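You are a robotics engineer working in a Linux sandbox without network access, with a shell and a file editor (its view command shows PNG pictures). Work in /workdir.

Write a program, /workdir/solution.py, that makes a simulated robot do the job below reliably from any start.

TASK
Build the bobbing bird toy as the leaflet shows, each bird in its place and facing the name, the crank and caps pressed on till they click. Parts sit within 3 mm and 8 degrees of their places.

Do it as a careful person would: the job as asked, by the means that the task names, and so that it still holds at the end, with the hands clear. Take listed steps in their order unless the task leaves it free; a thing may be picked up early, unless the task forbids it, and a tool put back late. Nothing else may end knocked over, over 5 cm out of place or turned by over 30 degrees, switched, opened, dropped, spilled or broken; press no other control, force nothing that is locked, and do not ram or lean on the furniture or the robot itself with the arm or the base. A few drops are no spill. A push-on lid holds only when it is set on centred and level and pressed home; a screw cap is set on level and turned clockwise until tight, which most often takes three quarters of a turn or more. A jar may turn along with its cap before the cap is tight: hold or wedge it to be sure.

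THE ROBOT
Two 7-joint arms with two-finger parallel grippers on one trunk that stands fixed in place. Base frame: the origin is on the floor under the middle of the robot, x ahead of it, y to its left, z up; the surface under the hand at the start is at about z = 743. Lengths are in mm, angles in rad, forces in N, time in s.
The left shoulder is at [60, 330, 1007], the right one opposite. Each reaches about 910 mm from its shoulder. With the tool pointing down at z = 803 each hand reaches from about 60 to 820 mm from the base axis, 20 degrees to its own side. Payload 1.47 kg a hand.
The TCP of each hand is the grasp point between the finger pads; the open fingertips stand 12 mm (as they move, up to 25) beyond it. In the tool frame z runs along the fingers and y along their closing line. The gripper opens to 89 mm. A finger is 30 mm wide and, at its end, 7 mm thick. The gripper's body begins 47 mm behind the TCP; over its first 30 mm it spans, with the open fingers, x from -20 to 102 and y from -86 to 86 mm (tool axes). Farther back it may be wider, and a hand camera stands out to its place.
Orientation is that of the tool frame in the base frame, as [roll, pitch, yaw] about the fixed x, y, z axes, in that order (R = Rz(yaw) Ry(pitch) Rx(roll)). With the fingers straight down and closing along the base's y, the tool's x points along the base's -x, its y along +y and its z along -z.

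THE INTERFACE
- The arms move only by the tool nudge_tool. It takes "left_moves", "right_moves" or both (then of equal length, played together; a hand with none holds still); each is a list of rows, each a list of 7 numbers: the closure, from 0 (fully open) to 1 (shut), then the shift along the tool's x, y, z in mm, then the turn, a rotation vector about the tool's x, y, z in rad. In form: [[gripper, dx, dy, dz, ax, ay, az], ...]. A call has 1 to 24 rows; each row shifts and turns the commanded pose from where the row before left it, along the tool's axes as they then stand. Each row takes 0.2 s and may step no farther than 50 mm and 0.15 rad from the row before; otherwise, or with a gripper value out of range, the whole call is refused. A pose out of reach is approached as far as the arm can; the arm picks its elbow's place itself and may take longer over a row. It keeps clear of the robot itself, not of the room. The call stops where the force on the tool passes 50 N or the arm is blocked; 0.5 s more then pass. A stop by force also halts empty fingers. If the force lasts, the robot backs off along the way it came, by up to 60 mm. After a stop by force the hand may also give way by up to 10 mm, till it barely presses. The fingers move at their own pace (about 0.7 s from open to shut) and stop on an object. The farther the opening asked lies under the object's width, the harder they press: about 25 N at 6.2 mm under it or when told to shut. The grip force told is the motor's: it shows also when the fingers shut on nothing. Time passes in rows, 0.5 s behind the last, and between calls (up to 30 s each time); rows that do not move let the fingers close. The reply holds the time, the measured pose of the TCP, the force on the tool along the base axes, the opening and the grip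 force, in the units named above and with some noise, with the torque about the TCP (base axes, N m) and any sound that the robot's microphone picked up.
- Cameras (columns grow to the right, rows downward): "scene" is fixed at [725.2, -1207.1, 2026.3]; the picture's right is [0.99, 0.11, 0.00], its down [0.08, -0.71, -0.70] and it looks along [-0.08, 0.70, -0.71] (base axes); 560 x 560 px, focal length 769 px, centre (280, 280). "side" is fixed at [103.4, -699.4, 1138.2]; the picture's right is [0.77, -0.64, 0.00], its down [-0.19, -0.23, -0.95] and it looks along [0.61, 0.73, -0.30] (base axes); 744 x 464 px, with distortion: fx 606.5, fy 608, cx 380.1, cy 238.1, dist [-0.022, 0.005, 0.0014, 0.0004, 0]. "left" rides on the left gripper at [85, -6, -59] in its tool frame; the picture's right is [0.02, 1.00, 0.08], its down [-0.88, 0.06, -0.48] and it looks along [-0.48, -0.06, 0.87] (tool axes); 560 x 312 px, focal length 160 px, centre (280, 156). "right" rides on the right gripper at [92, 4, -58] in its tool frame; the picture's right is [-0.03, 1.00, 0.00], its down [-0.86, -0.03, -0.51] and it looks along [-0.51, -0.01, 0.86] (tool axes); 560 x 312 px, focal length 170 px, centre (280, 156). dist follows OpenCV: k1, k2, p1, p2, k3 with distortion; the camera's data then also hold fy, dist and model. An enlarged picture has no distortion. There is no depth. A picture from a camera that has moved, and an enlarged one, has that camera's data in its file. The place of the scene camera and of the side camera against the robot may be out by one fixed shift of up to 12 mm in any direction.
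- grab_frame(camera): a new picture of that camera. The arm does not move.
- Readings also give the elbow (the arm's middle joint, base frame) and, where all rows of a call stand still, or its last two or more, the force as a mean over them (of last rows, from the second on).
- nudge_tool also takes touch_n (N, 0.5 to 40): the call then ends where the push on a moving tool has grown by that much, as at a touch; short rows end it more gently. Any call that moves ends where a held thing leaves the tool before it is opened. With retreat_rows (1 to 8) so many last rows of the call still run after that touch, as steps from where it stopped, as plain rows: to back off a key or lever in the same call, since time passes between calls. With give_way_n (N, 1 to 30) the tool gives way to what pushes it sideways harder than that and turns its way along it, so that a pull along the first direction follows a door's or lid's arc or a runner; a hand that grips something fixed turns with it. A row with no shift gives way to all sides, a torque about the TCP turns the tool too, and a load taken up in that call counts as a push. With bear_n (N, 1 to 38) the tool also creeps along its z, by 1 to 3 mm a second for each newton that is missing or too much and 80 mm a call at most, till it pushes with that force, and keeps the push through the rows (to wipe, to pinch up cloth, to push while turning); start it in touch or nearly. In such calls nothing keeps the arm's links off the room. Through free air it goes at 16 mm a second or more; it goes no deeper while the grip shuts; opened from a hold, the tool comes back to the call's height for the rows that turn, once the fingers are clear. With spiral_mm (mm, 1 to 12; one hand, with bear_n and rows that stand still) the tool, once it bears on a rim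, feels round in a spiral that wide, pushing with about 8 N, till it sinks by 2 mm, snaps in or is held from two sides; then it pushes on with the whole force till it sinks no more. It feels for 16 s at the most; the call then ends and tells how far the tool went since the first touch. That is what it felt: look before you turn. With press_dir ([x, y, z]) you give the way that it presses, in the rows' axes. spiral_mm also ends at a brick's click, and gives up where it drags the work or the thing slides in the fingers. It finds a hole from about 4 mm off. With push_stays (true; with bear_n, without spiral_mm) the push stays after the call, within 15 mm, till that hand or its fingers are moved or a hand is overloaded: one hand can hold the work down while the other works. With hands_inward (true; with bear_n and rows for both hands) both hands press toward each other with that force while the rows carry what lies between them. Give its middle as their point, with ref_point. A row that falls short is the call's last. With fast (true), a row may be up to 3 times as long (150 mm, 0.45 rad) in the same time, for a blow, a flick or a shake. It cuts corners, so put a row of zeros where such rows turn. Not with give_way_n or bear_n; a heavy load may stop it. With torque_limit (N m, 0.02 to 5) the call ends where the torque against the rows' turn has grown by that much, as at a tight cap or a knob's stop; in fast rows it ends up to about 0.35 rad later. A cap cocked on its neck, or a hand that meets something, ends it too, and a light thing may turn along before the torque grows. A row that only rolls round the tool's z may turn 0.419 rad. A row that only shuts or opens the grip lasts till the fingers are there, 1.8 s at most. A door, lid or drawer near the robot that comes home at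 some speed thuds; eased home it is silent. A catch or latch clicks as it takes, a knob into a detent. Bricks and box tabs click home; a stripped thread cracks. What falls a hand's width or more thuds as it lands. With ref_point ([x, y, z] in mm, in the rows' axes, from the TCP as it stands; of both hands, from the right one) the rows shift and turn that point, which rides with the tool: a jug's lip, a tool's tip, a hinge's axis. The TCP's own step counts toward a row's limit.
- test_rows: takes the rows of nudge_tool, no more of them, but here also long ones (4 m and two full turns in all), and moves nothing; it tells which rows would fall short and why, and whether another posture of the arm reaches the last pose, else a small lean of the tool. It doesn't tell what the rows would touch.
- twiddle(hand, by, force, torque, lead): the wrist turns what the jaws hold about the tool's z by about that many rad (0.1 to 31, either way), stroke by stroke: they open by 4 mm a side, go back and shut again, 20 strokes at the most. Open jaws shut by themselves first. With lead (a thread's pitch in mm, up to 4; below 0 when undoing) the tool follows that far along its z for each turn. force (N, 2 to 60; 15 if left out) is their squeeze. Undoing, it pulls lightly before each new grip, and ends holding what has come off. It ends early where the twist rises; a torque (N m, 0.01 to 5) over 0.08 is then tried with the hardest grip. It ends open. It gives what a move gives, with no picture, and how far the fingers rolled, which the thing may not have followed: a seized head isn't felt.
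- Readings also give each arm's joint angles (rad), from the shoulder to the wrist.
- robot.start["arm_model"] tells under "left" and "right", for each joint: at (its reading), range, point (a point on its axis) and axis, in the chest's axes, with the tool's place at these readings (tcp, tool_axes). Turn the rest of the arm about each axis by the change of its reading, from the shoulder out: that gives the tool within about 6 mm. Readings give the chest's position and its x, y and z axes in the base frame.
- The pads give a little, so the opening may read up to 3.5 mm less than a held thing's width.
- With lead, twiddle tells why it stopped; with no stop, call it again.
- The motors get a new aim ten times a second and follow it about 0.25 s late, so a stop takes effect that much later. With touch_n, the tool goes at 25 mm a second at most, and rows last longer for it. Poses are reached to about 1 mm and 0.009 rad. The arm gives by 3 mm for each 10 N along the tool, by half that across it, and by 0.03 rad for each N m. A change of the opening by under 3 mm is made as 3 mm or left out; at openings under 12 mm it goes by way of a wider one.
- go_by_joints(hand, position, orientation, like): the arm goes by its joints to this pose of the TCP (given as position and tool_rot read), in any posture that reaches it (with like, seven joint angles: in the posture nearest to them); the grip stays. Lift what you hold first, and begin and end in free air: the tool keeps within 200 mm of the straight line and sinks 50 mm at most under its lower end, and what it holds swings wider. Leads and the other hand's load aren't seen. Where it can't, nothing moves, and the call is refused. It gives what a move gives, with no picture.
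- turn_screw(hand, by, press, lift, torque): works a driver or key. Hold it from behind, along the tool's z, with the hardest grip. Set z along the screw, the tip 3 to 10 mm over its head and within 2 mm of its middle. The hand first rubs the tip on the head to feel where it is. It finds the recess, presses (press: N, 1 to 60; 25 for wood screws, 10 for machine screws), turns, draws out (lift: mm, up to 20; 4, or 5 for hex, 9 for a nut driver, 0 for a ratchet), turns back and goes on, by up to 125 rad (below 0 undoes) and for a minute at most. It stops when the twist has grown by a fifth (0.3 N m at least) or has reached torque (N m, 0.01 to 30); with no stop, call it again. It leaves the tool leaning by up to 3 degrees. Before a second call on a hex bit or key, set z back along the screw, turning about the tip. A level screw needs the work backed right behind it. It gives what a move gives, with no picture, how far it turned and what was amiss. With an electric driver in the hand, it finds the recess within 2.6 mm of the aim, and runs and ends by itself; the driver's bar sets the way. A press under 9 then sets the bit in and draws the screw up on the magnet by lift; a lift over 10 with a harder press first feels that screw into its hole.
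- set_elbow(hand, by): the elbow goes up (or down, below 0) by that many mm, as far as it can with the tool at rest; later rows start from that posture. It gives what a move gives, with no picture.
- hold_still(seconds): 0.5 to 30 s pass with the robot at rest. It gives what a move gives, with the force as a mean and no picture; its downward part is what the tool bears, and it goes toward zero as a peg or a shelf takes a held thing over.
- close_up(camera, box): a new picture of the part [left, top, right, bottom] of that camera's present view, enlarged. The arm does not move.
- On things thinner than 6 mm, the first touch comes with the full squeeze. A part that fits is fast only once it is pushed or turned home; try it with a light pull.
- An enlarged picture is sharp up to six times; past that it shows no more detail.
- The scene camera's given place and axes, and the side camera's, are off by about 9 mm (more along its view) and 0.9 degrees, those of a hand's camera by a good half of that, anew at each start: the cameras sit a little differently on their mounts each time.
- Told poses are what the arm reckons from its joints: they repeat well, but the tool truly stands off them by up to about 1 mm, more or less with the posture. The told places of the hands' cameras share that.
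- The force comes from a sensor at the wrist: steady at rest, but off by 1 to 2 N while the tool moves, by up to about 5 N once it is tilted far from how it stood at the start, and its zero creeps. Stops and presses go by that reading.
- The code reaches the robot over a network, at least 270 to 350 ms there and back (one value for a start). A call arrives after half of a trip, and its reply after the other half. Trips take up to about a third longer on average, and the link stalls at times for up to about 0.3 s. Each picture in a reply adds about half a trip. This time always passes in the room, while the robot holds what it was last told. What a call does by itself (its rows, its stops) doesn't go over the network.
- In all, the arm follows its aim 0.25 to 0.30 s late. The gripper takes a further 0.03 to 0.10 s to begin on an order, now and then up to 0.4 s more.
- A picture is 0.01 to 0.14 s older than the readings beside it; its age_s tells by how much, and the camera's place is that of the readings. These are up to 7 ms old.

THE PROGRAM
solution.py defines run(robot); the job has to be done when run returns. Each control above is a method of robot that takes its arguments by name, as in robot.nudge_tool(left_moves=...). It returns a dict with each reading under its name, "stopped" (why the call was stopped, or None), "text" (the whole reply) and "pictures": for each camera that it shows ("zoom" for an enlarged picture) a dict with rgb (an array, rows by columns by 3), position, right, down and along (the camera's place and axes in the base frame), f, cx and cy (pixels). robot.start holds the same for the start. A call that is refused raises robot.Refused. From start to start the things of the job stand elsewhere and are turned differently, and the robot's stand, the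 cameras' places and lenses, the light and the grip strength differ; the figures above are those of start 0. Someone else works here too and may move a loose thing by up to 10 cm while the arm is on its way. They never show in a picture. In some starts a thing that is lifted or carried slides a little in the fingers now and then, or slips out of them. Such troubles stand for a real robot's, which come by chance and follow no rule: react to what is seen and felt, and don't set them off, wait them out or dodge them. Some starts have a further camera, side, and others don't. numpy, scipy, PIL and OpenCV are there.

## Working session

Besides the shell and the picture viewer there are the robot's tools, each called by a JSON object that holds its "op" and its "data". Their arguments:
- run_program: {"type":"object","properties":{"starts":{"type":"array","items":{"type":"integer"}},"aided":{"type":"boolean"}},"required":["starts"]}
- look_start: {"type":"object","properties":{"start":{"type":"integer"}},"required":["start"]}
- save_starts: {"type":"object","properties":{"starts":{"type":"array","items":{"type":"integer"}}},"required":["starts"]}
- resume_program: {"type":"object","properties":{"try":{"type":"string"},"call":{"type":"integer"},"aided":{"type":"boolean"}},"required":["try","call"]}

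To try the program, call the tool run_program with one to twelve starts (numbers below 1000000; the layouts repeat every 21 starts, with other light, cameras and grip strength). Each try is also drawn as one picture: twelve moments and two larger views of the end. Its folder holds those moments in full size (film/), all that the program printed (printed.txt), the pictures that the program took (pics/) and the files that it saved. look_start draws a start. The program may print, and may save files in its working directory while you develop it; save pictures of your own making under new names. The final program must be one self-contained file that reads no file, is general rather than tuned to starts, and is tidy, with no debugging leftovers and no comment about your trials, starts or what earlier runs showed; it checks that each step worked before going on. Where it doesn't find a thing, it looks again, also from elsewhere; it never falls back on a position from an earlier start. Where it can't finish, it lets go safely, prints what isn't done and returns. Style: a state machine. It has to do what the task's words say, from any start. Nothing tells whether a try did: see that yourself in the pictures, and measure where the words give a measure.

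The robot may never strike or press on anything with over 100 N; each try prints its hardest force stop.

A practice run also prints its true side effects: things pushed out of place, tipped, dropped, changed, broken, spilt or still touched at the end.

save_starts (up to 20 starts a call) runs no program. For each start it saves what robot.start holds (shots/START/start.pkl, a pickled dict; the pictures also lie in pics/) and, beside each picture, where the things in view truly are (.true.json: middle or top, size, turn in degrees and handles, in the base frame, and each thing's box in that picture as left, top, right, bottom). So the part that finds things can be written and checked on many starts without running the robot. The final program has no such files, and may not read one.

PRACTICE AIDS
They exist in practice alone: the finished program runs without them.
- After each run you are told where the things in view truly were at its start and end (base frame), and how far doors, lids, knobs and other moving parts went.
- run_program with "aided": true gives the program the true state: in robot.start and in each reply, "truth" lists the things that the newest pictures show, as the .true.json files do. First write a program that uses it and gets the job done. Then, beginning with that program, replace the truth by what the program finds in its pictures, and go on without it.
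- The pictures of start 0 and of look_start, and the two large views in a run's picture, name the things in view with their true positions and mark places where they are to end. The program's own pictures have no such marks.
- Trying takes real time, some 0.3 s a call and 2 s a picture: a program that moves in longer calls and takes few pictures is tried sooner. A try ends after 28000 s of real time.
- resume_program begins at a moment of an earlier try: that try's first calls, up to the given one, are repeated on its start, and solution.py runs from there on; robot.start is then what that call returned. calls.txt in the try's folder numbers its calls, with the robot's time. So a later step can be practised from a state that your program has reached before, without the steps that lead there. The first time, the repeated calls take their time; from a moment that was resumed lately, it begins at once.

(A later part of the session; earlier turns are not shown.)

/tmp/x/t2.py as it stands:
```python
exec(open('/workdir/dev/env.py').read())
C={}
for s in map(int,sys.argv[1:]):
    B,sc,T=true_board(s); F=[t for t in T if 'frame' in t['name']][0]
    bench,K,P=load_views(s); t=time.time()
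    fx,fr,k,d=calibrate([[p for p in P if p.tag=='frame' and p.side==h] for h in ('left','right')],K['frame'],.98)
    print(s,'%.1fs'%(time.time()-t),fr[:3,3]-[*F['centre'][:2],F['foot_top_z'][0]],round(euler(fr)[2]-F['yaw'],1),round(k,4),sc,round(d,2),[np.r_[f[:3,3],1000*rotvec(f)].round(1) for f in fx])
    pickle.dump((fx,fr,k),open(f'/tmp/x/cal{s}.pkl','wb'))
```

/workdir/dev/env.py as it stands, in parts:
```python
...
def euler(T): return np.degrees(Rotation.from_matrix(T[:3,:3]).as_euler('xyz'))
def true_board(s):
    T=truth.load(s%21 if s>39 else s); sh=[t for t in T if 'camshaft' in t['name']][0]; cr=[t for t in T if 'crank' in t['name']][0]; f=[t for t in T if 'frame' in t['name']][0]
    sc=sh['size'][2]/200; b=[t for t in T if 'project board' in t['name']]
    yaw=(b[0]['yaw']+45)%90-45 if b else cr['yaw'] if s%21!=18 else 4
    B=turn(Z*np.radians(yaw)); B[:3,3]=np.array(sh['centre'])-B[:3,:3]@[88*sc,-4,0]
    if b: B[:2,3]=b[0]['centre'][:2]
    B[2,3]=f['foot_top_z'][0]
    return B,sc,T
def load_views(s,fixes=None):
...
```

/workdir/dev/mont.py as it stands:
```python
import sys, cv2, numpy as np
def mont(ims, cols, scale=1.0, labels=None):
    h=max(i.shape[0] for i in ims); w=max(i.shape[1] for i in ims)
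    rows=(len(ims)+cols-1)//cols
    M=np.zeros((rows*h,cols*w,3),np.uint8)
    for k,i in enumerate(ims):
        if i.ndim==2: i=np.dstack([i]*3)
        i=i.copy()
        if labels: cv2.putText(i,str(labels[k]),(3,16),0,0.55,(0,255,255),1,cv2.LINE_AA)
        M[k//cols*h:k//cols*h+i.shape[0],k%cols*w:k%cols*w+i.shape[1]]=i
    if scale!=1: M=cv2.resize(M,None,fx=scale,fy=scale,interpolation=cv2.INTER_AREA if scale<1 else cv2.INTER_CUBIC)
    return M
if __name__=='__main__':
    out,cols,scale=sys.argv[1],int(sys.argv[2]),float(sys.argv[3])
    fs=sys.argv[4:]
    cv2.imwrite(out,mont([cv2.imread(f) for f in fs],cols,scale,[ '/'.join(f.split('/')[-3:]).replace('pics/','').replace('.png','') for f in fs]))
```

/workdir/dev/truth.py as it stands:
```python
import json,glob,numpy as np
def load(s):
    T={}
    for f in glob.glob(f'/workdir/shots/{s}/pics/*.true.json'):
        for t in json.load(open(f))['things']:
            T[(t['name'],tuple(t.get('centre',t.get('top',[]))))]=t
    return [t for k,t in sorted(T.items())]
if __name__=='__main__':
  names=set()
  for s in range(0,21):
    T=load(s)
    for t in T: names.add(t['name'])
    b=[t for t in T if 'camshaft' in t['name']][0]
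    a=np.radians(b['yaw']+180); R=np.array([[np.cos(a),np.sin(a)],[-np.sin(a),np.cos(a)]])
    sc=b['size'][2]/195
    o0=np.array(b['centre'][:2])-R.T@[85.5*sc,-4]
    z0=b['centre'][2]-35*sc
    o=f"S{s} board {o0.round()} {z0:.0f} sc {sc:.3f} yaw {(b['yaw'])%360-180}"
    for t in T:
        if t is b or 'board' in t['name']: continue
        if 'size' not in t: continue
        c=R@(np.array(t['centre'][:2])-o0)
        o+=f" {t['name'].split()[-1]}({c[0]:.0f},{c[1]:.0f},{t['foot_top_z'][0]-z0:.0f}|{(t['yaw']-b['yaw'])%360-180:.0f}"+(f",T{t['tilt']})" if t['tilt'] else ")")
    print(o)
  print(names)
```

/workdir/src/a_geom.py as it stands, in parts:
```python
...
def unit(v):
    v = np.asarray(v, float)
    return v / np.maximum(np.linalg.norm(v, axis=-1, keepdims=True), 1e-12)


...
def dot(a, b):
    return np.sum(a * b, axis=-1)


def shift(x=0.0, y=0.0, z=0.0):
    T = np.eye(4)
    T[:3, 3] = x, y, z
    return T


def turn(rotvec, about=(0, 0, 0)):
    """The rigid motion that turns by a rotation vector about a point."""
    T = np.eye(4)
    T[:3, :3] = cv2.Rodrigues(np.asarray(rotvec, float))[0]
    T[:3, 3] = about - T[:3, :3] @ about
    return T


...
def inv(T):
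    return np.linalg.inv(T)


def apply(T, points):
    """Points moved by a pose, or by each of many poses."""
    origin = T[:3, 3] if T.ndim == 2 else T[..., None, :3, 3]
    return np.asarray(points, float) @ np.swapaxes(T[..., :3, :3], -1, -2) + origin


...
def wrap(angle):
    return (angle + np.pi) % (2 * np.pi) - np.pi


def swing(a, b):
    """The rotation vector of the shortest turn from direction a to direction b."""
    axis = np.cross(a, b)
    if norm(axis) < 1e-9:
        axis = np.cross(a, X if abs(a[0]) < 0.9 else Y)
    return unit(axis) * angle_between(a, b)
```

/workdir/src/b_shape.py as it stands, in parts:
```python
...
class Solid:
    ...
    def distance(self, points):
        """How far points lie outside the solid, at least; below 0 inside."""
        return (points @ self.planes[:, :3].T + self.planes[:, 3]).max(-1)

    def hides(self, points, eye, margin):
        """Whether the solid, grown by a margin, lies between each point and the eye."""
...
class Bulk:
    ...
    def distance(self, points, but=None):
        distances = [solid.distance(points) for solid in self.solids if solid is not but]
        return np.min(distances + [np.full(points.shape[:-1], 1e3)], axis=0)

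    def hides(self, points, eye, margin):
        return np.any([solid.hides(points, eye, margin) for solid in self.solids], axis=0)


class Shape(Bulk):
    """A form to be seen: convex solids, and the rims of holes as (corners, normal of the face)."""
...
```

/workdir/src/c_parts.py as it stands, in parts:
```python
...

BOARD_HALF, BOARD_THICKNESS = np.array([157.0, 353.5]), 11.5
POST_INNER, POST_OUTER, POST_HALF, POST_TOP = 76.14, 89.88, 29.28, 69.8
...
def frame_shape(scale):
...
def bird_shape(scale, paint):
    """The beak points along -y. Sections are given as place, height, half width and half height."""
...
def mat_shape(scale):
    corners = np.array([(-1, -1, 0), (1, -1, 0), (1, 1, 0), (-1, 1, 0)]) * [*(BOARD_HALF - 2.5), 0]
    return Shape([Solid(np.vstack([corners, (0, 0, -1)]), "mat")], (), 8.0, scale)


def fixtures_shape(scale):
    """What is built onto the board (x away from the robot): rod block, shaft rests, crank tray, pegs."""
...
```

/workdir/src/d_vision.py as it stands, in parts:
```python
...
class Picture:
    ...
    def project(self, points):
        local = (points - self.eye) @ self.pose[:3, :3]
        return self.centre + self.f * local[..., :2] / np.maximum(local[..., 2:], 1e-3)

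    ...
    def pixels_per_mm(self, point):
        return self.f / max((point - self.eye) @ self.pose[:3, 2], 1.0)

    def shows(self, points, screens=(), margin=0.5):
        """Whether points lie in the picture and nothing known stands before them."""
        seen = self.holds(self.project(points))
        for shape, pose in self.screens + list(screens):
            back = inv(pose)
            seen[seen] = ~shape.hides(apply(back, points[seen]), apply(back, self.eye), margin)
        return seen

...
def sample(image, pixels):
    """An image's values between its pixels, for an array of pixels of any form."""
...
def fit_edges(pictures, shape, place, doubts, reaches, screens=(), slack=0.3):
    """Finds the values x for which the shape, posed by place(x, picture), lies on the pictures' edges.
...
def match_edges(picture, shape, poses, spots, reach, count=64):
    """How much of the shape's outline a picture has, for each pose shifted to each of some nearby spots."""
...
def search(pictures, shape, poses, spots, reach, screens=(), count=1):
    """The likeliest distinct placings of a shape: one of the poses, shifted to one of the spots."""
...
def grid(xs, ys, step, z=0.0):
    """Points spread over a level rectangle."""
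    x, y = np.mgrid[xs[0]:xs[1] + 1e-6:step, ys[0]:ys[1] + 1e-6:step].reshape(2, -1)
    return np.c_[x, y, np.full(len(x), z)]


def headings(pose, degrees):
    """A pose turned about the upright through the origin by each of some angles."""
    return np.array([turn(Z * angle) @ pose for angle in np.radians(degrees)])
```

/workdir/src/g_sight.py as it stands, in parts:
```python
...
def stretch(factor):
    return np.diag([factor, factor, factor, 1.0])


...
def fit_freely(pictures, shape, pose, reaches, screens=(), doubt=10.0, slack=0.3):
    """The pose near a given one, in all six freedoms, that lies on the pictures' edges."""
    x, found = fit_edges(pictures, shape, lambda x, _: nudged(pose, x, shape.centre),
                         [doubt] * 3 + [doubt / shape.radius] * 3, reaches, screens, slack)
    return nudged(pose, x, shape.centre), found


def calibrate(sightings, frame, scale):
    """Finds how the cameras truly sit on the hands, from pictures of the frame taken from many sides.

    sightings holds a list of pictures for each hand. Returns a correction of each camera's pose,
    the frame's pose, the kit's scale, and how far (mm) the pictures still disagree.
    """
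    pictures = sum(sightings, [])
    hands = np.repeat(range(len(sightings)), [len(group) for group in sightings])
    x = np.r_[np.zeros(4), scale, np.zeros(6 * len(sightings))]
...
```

View /workdir/v/a.png

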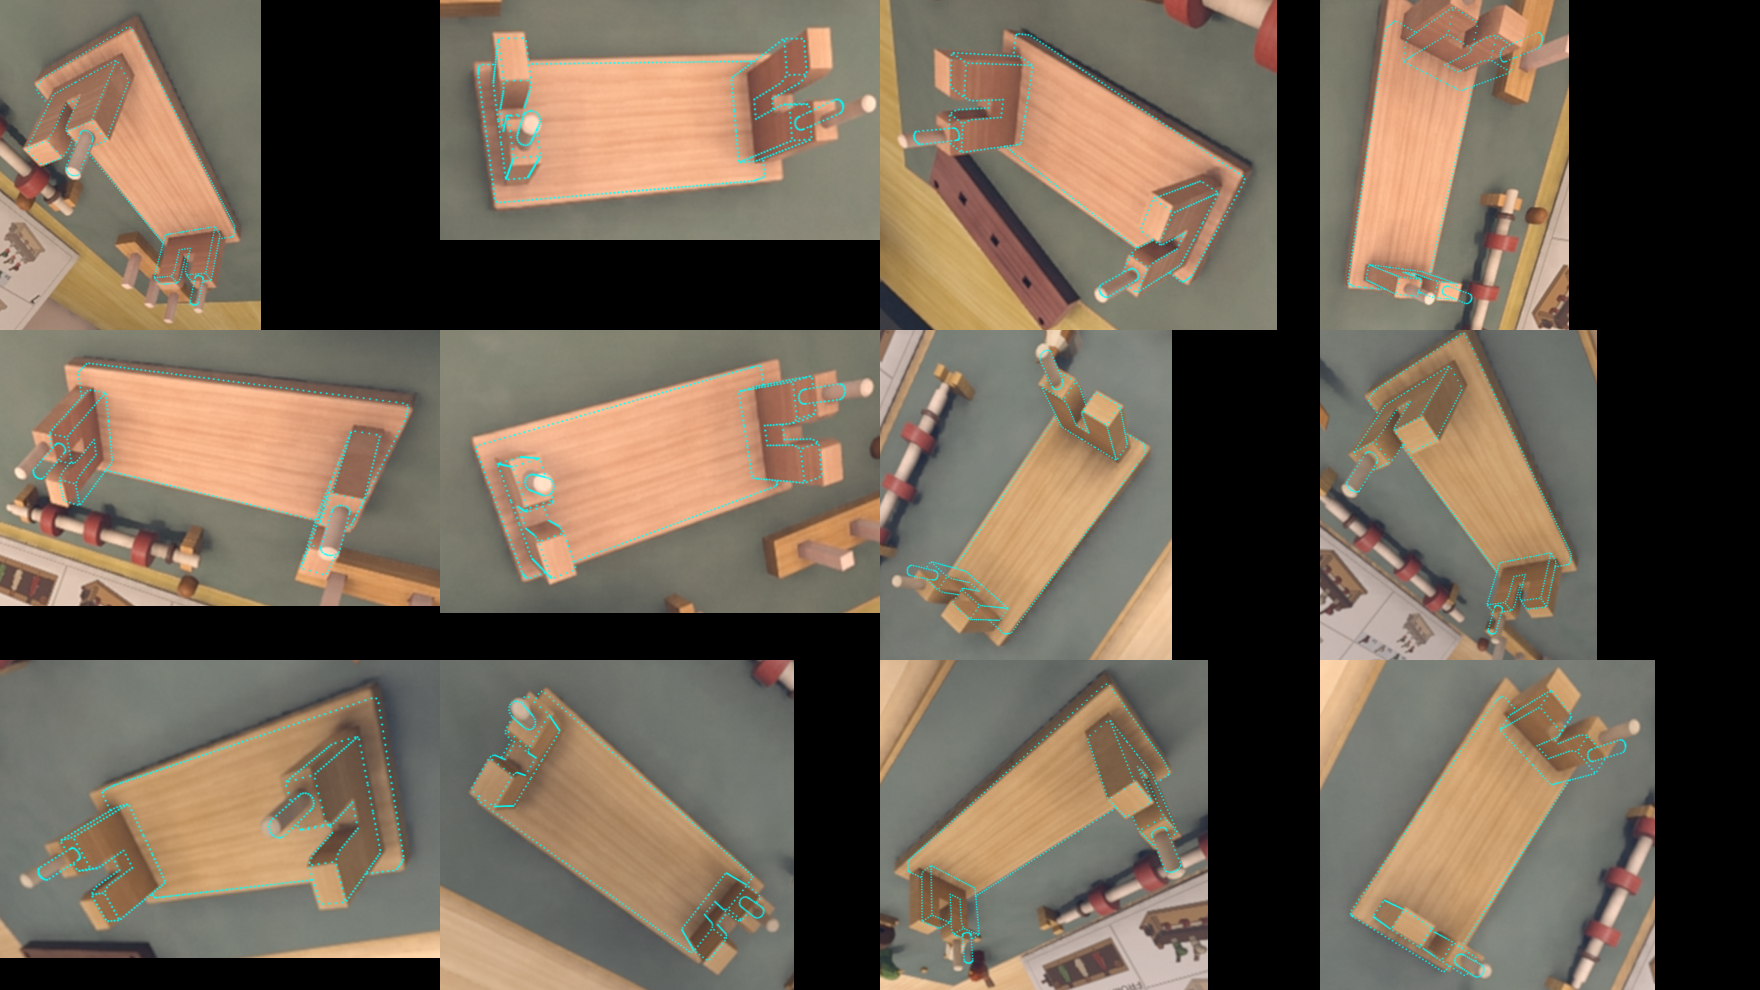

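```bash
cd /workdir && python - <<'E'
s=open('src/g_sight.py').read()
s=s[:s.index("def calibrate(")]
s+='''def calibrate(pictures, hands, frame, scale):
    """Finds how the cameras truly sit on the hands, from pictures of the frame from many sides and ranges.

    hands tells for each picture which of the two took it. Returns a correction of each camera's pose,
    the frame's pose, the kit's scale, and the share of the frame's outline found in each picture.
    """
    shape, sighted = frame_shape(scale), []
    poses = headings(shift(*-frame[:3, 3]) @ frame, np.add.outer((0, 180), range(-6, 7, 3)).ravel())
    for picture in pictures:
        ray = unit(picture.eye - apply(frame, shape.centre))
        spots = np.vstack([frame[:3, 3] + grid((-27, 27), (-27, 27), 3) + ray * depth for depth in range(-32, 33, 8)])
        scores = match_edges(picture, shape, poses, spots, 3)
        pose = shift(*spots[scores.max(0).argmax()]) @ poses[scores.max(1).argmax()]
        sighted.append(fit_freely([picture], shape, pose, (4, 2, 1))[0])
    sighted = np.array(sighted)
    turns = np.arctan2(sighted[:, :3, 0] @ frame[:3, 1], sighted[:, :3, 0] @ frame[:3, 0])
    frame = frame @ turn(Z * (np.median(wrap(2 * turns)) / 2 + np.pi * (np.cos(turns).sum() < 0)))

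    def correction(x, hand):
        return shift(*x[5 + 6 * hand:8 + 6 * hand]) @ turn(x[8 + 6 * hand:11 + 6 * hand])

    def standing(x):
        return frame @ shift(*x[:3]) @ turn(Z * x[3])

    def place(x, picture):
        camera = picture.pose @ correction(x, hands[pictures.index(picture)])
        return picture.pose @ inv(camera) @ standing(x) @ stretch(1 + x[4])

    def misses(x):
        apart = [(picture.project(apply(place(x, picture), shape.corners))
                  - picture.project(apply(pose, shape.corners))) / picture.pixels_per_mm(pose[:3, 3])
                 for picture, pose in zip(pictures, sighted)]
        return np.r_[np.ravel(apart), x / doubts]

    doubts = np.array([30, 30, 30, 0.1, 0.05] + ([8] * 3 + [0.012] * 3) * 2)
    rough = least_squares(misses, 0 * doubts, x_scale=doubts, loss="soft_l1", f_scale=0.5, max_nfev=40).x
    fine, found = fit_edges(pictures, shape, lambda x, picture: place(rough + x, picture), doubts, (2, 1, 0.7))
    x = rough + fine
    return [correction(x, hand) for hand in (0, 1)], standing(x), scale * (1 + x[4]), found
'''
open('src/g_sight.py','w').write(s)
s=open('/tmp/x/t2.py').read()
s=s.replace("fx,fr,k,d=calibrate([[p for p in P if p.tag=='frame' and p.side==h] for h in ('left','right')],K['frame'],.98)","P=[p for p in P if p.tag=='frame' or p.tag=='survey' and p.shows(apply(K['frame'],frame_shape(1).corners)).mean()>.8]; fx,fr,k,d=calibrate(P,[int(p.side=='right') for p in P],K['frame'],.98)").replace("round(d,2)","len(d),d.min().round(2),np.median(d).round(2)")
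open('/tmp/x/t2.py','w').write(s)
E
export OMP_NUM_THREADS=1; python /tmp/x/t2.py 42 43 45 48 49 > /tmp/x/o1 & python /tmp/x/t2.py 52 54 56 60 62; wait; cat /tmp/x/o1; python - <<'E'
import sys; sys.path.insert(0,'dev'); import truth
for s in (52,54,56,60,62,42,43,45,48,49,4): print(s,[t['size'] for q in (s%21,s%21+21) if q<40 for t in truth.load(q) if 'project' in t['name']][:1])
E
```

```text
52 2.0s [-0.32  0.54  0.43] -0.3 1.0037 1.0 15 0.73 0.89 [array([-1.7, -0. , -5.9, -7.7,  3.5, -3.2]), array([-7.9,  2.5, 11.1,  1.3,  2.6, -2.4])]
54 1.9s [-0.51  0.19  0.18] -0.1 0.9984 0.995 14 0.77 0.91 [array([ 3.3, -1.6, -2.8, -2.3, 12.5, -0.5]), array([ 0.6,  1. ,  6.7, -8. , -8.4, -5.6])]
56 1.9s [0.5  0.47 0.15] 0.1 0.9717 0.965 14 0.71 0.84 [array([-1.7,  0.1, -5.3, -7.4, 13.9, -2.4]), array([  2.7,   0.7,   7.8,   1.2, -10.4,   8.9])]
60 2.1s [0.54 0.34 0.82] 0.5 0.9732 0.965 15 0.76 0.87 [array([ 1.7,  0.8, -1.2,  1.9,  5.7, -3.9]), array([ 1.9, -2. , -7.8, -3.9, -2.6, -2.9])]
62 2.2s [ 0.35 -0.55  0.61] -0.4 0.9465 0.945 16 0.72 0.87 [array([-4.8,  2.3,  1.4, 10.7, -1.7,  5.5]), array([ 2.8, -0.8, -6.3, -0.2, -3.4, -9.2])]
42 2.0s [0.2  0.78 0.82] -0.4 0.981 0.975 14 0.73 0.92 [array([-2.2,  0.6, -5.9, -6.8,  5.8,  8.5]), array([ 1.7,  1.2,  2.9, -2.8,  3.2,  1.3])]
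43 1.8s [-0.04 -0.65  0.8 ] 0.3 0.9459 0.945 13 0.78 0.92 [array([ -1.2,   0.4,  -0.1,  -2.7, -13. ,  -4.2]), array([-2.3,  4.1, -0.5,  0.4, -2.5,  2.5])]
45 2.0s [-0.06 -0.48  0.54] -0.4 1.0094 1.005 14 0.82 0.9 [array([ -0.7,  -1.4,  -2.6,   0.7,   9.4, -12.3]), array([-2. , -3.5,  4.8, -5.9,  4.9,  2.8])]
48 2.0s [0.19 0.79 0.61] 0.4 0.9754 0.97 14 0.77 0.91 [array([-9.3,  2.7, -4.6, -1.4, -0.9, -1.5]), array([ -6.9,   0.7, -10. ,   1.8,  19.6,  -4.9])]
49 1.6s [-0.11  0.29  0.13] -0.1 1.0096 1.005 12 0.73 0.88 [array([ 5.2,  2.4,  4.4,  2.9,  5.2, -6.4]), array([ 4. , -3.3,  6.8, -4.5, -4.8,  5.4])]
52 [[707.0, 314.0, 37.0]]
54 [[702.0, 312.0, 37.0]]
56 [[682.0, 303.0, 36.0]]
60 [[683.0, 304.0, 36.0]]
62 [[668.0, 297.0, 35.0]]
42 [[688.0, 306.0, 36.0]]
43 [[666.0, 296.0, 35.0]]
45 [[708.0, 315.0, 37.0]]
48 [[684.0, 304.0, 36.0]]
49 []
4 [[707.0, 314.0, 37.0]]
```

```bash
cd /workdir && sed -i 's/np.array(\[157.0, 353.5\]), 11.5/np.array([156.1, 351.4]), 11.5/' src/c_parts.py && cat > /tmp/x/t4.py <<'E'
exec(open('/workdir/dev/env.py').read())
def tint(c): c=np.log(c+.02); return np.stack([c[...,0]-c[...,1],c[...,1]-c[...,2],c.mean(-1)],-1)
def lay(shape,down):
    T=turn(swing(unit(down),-Z)); c=apply(T,shape.centre); return shift(-c[0],-c[1],-apply(T,shape.corners)[:,2].min())@T
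S={}; GT={}
for s in (42,43,45,48,49,52,54,56,60,62):
    B,sc,T=true_board(s); fx,fr,k=pickle.load(open(f'/tmp/x/cal{s}.pkl','rb'))
    bench,K,P=load_views(s,fx); P=[p for p in P if p.tag in('survey','frame')]
    b=K['board'].copy(); b[2,3]=fr[2,3]; ms=mat_shape(k)
    x,f=fit_edges(P,ms,lambda x,_:b@shift(x[0],x[1],0)@turn(Z*x[2])@np.diag([1+x[3],1+x[4],1,1]),[10,10,.03,.01,.01],(12,6,3,1.5)); b=b@shift(x[0],x[1],0)@turn(Z*x[2])
    o=f'{s} mat {x[3:]*BOARD_HALF} '
    fs=fixtures_shape(k)
    for sol in (fs.solids[:1],fs.solids[1:2],fs.solids[2:5],fs.solids[5:8],fs.solids[8:9],fs.solids[9:10],fs.solids[10:]):
        x,f=fit_edges(P,Shape(sol),lambda x,_:b@shift(x[0],x[1],0),[5,5],(6,3,1.5)); o+=str(x.round(1))
    print(o); GT[s]=[b]
    for p in P: g=apply(b,grid((-140,140),(-340,340),10)); p.mat=np.median(tint(sample(p.rgb,p.project(g[p.shows(g)]))),0)
    P=[p for p in P if p.tag=='survey']; o=''
    for t in T:
        n=t['name'].split()[-1]
        if n not in('cap','rod','bird','disc','deck','camshaft'): continue
        sh={'cap':cap_shape,'rod':rod_shape,'bird':lambda k:bird_shape(k,'bird'),'disc':crank_shape,'deck':deck_shape,'camshaft':shaft_shape}[n](k)
        downs={'cap':[X if t['tilt'] else -Z],'disc':[-Y],'camshaft':[[np.sin(a),-np.cos(a),0] for a in np.arange(4)*np.pi/2]}.get(n,[-Z])
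        c=t['centre']; z=t['foot_top_z'][0]; sp=np.vstack([grid((c[0]-8,c[0]+8),(c[1]-8,c[1]+8),2,z+d) for d in ((0,6) if n=='deck' else (0,))])
        r=max([search(P,sh,headings(lay(sh,d),np.arange(0,360,15 if sh.radius<60 else 4)),sp,2 if sh.radius<60 else 4)[0] for d in downs],key=lambda r:r[0])
        Q=[p for p in P if p.shows(np.array([c]))[0]]; scr=[(fs,b),(frame_shape(k),fr)]
        pose,f=fit_freely(Q,sh,r[1],(6,4,2,1) if sh.radius>60 else (3,2,1),scr); GT[s].append((n,pose))
        o+=f' {n} {r[0]:.2f}/{f.mean():.2f}'+(f'{(inv(b)@pose)[:3,3].round(1)}{euler(inv(b)@pose).round()}' if n in('camshaft','disc') else '')
        for p in Q:
            w=apply(pose,sh.skin); v=(dot(sh.normals@pose[:3,:3].T,unit(p.eye-w))>.3)&p.shows(w,scr)&~sh.hides(sh.skin,apply(inv(pose),p.eye),-.2)
            for pa in set(sh.paints):
                m=v&(sh.paints==pa)
                if m.sum()>8:
                    q=np.median(tint(sample(p.rgb,p.project(w[m]))),0)-p.mat
                    S.setdefault((n,str(pa) if pa!='bird' else 'R' if q[0]>.4 else 'G' if q[0]<0.02 else 'W'),[]).append(q)
    print(o)
    for p in P: g=apply(b,grid((-260,-170),(-340,340),10,-11)); g=g[p.shows(g)]; S.setdefault(('table',''),[]).append(np.median(tint(sample(p.rgb,p.project(g))),0)-p.mat)
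for k,v in sorted(S.items()): print(k,len(v),*np.percentile(v,[0,50,100],axis=0).T)
pickle.dump(GT,open('/tmp/x/gt.pkl','wb'))
sh=bird_shape(1,'b'); g=np.mgrid[-12:12.1,-35:40,0:50].reshape(3,-1).T; g=g[(sh.distance(g)<0)&~((abs(g[:,:2]).max(1)<5)&(g[:,2]<12))]; com=g.mean(0); print(com)
H=ConvexHull(sh.corners)
for e in H.equations:
    d=-(e[:3]@com+e[3]); p=com+d*e[:3]
    if (H.equations[:,:3]@p+H.equations[:,3]).max()<1e-6 and e[0]>=0: print(e[:3],d)
E
python /tmp/x/t4.py
```

```text
42 mat [-1.65 -0.84] [ 1.  -3.5][2.1 0.1][ 0.  -1.5][ 0.1 -2. ][2.4 3.1][2.  2.3][2.  0.6]
 cap 0.90/1.00 cap 0.74/0.78 camshaft 0.76/0.87[86.4 -0.7 22.4][90. -0. -0.] disc 0.72/0.87[ -68.7 -192.3   17.8][90. -5.  0.] deck 0.85/0.91 rod 0.82/0.87 rod 0.78/0.78 rod 0.61/0.87 bird 0.82/0.87 bird 0.78/0.84 bird 0.77/0.74
43 mat [ 0.55 -1.29] [ 2.5 -3.3][2.8 0.5][ 1.7 -0.8][ 1.7 -0.9][3.8 3.5][3.9 2.1][4.2 0.8]
 cap 0.87/0.99 cap 0.85/0.97 camshaft 0.81/0.81[85.2 -0.4 22. ][-90. -62.  -0.] disc 0.78/0.93[ -63.9 -184.9   17.8][90. -5. -0.] deck 0.64/0.97 rod 0.78/0.83 rod 0.68/0.84 rod 0.73/0.81 bird 0.80/0.84 bird 0.83/0.86 bird 0.70/0.81
45 mat [-1.76 -0.22] [ 0.8 -4.3][2.4 2.8][-0.1  1.3][-0.1  1.1][ 3.4 -2.6][2.1 4.6][2.  3.3]
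 cap 0.85/0.99 cap 0.86/0.99 camshaft 0.81/0.83[89.   1.6 23.2][-90. -61.   0.] disc 0.76/0.92[ -70.4 -195.1   19.6][90. -5.  0.] deck 0.66/0.90 rod 0.79/0.85 rod 0.65/0.86 rod 0.65/0.87 bird 0.73/0.79 bird 0.69/0.88 bird 0.74/0.85
48 mat [ 0.34 -0.64] [ 2.8 -3.8][ 2.7 -0.1][ 2.  -1.7][ 1.8 -2. ][-0.7 -2.4][4.3 1.4][4.3 0.1]
 cap 0.86/0.94 cap 0.90/1.00 camshaft 0.78/0.87[87.8 -1.4 22.5][90.  0. -0.] disc 0.75/0.94[ -66.  -191.8   18.4][90. -6. -0.] deck 0.71/0.95 rod 0.78/0.83 rod 0.68/0.83 rod 0.72/0.90 bird 0.69/0.85 bird 0.80/0.84 bird 0.76/0.87
49 mat [ 0.04 -0.1 ] [ 3.1 -3.8][3.1 3.2][1.8 1.6][2.3 1.3][-2.4 -2.8][-0.4 -4. ][3.9 3.8]
 cap 0.86/1.00 cap 0.85/0.83 camshaft 0.66/0.80[93.9 25.9 19.3][-80. -69.  -7.] disc 0.77/0.73[ -68.6 -195.1   18.9][91. -3. -0.] deck 0.76/0.94 rod 0.75/0.89 rod 0.67/0.84 rod 0.66/0.66 bird 0.74/0.72 bird 0.73/0.79 bird 0.80/0.81
52 mat [ 0.24 -0.52] [ 2.8 -3.9][3.8 3.1][2.  1.4][1.9 0.9][ 5.8 -3. ][4.6 1. ][-0.5  3.3]
 cap 0.79/0.90 cap 0.88/0.97 camshaft 0.81/0.83[90.8  1.7 23. ][-90. -63.  -0.] disc 0.79/0.90[ -67.8 -194.2   18.7][90. -4. -0.] deck 0.81/0.96 rod 0.79/0.87 rod 0.65/0.86 rod 0.69/0.87 bird 0.72/0.80 bird 0.76/0.88 bird 0.78/0.81
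54 mat [0.07 0.08] [ 2.8 -3.7][2.7 3.4][2.  1.7][1.9 1.5][-3.  -2.8][4.3 4.8][4.3 3.3]
 cap 0.87/0.97 cap 0.86/0.95 camshaft 0.79/0.83[90.1  2.  22.9][-90. -62.   0.] disc 0.83/0.88[ -67.5 -192.9   18.7][91. -5. -0.] deck 0.84/0.98 rod 0.69/0.82 rod 0.68/0.89 rod 0.68/0.84 bird 0.82/0.86 bird 0.84/0.80 bird 0.77/0.81
56 mat [ 0.23 -1.99] [ 3.  -2.1][3.  0.7][ 1.9 -0.6][ 1.9 -0.9][4.1 4. ][4.1 2.7][-1.8  1.6]
 cap 0.93/1.00 cap 0.86/0.94 camshaft 0.82/0.85[87.7 -0.5 22.7][90. -1. -0.] disc 0.78/0.83[ -65.7 -190.    18.2][90. -4. -0.] deck 0.75/0.95 rod 0.77/0.84 rod 0.66/0.87 rod 0.65/0.87 bird 0.73/0.77 bird 0.86/0.84 bird 0.74/0.85
60 mat [-1.56 -0.55] [ 1.1 -4. ][2.6 0.5][-0.  -1.5][ 0.1 -1.6][2.  2.9][2.1 1.7][1.8 0.3]
 cap 0.83/0.95 cap 0.87/0.92 camshaft 0.82/0.86[85.9 -1.1 22.5][90. -0.  0.] disc 0.79/0.91[ -63.5 -209.7   18.1][ 90.  -2. -12.] deck 0.74/0.92 rod 0.73/0.81 rod 0.69/0.80 rod 0.67/0.86 bird 0.83/0.83 bird 0.78/0.79 bird 0.79/0.84
62 mat [-1.72 -0.36] [ 0.7 -5.6][2.2 0.4][ 0.1 -1. ][-0.2 -0.8][2.2 3.1][2.  1.4][2.1 0.2]
 cap 0.76/0.74 cap 0.85/0.91 camshaft 0.82/0.86[83.5 -0.7 21.9][90.  1.  0.] disc 0.79/0.90[ -66.4 -185.6   18.2][91. -9. -0.] deck 0.74/0.89 rod 0.79/0.83 rod 0.70/0.82 rod 0.63/0.75 bird 0.80/0.86 bird 0.75/0.82 bird 0.72/0.87
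('bird', 'G') 36 [-0.17 -0.09  0.01] [0.05 0.38 0.56] [-0.78 -0.27 -0.01]
('bird', 'R') 38 [0.53 0.7  0.91] [-0.19  0.01  0.38] [-0.8  -0.46  0.02]
('bird', 'W') 38 [0.14 0.19 0.22] [0.03 0.08 0.17] [-0.19  0.28  0.59]
('bird', 'brown') 105 [0.2  0.39 0.57] [-0.05  0.13  0.5 ] [-0.69 -0.28  0.17]
('camshaft', 'dark') 41 [0.21 0.34 0.5 ] [-0.1  -0.01  0.11] [-0.86 -0.52 -0.26]
('camshaft', 'pale') 48 [0.15 0.19 0.27] [0.01 0.06 0.12] [0.19 0.47 0.63]
('camshaft', 'red') 48 [0.62 0.78 1.08] [-0.28 -0.1   0.22] [-0.79 -0.49 -0.06]
('cap', 'brown') 75 [0.21 0.48 0.59] [-0.02  0.2   0.41] [-0.77 -0.4   0.33]
('deck', 'dark') 34 [0.26 0.36 0.45] [-0.13  0.01  0.19] [-0.48 -0.21  0.05]
('disc', 'dark') 40 [0.23 0.33 0.43] [-0.19 -0.05  0.23] [-0.93 -0.72 -0.16]
('disc', 'red') 20 [0.59 0.77 0.89] [-0.21 -0.03  0.29] [-0.66 -0.45 -0.23]
('rod', 'pale') 105 [0.13 0.2  0.4 ] [-0.01  0.1   0.22] [-0.32  0.18  0.67]
('table', '') 60 [0.11 0.24 0.32] [0.02 0.16 0.39] [0.12 0.51 0.76]
[ 0.    0.5  26.21]
[0.99 0.08 0.15] 11.511366747315236
[ 1.    0.01 -0.05] 11.504352690846035
[-0.   0.8 -0.6] 23.377899232354025
[ 0.04  0.8  -0.6 ] 23.39528828788989
[ 0.   -0.85 -0.53] 22.897570300396524
[ 0. -0. -1.] 26.206714299696586
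[ 0. -0. -1.] 26.206714299696586
[ 0. -0. -1.] 26.206714299696586
[ 0. -0. -1.] 26.206714299696586
[ 0. -0. -1.] 26.206714299696586
[ 0. -0. -1.] 26.206714299696586
[ 0. -0. -1.] 26.206714299696586
[ 0. -0. -1.] 26.206714299696586
[ 0. -0. -1.] 26.206714299696586
[ 0. -0. -1.] 26.206714299696586
[ 0. -0. -1.] 26.206714299696586
[ 0. -0. -1.] 26.206714299696586
[ 0. -0. -1.] 26.206714299696586
[ 0. -0. -1.] 26.206714299696586
[ 0. -0. -1.] 26.206714299696586
[ 0. -0. -1.] 26.206714299696586
[ 0. -0. -1.] 26.206714299696586
[ 0. -0. -1.] 26.206714299696586
[ 0. -0. -1.] 26.206714299696586
[ 0. -0. -1.] 26.206714299696586
[ 0. -0. -1.] 26.206714299696586
[ 0. -0. -1.] 26.206714299696586
```

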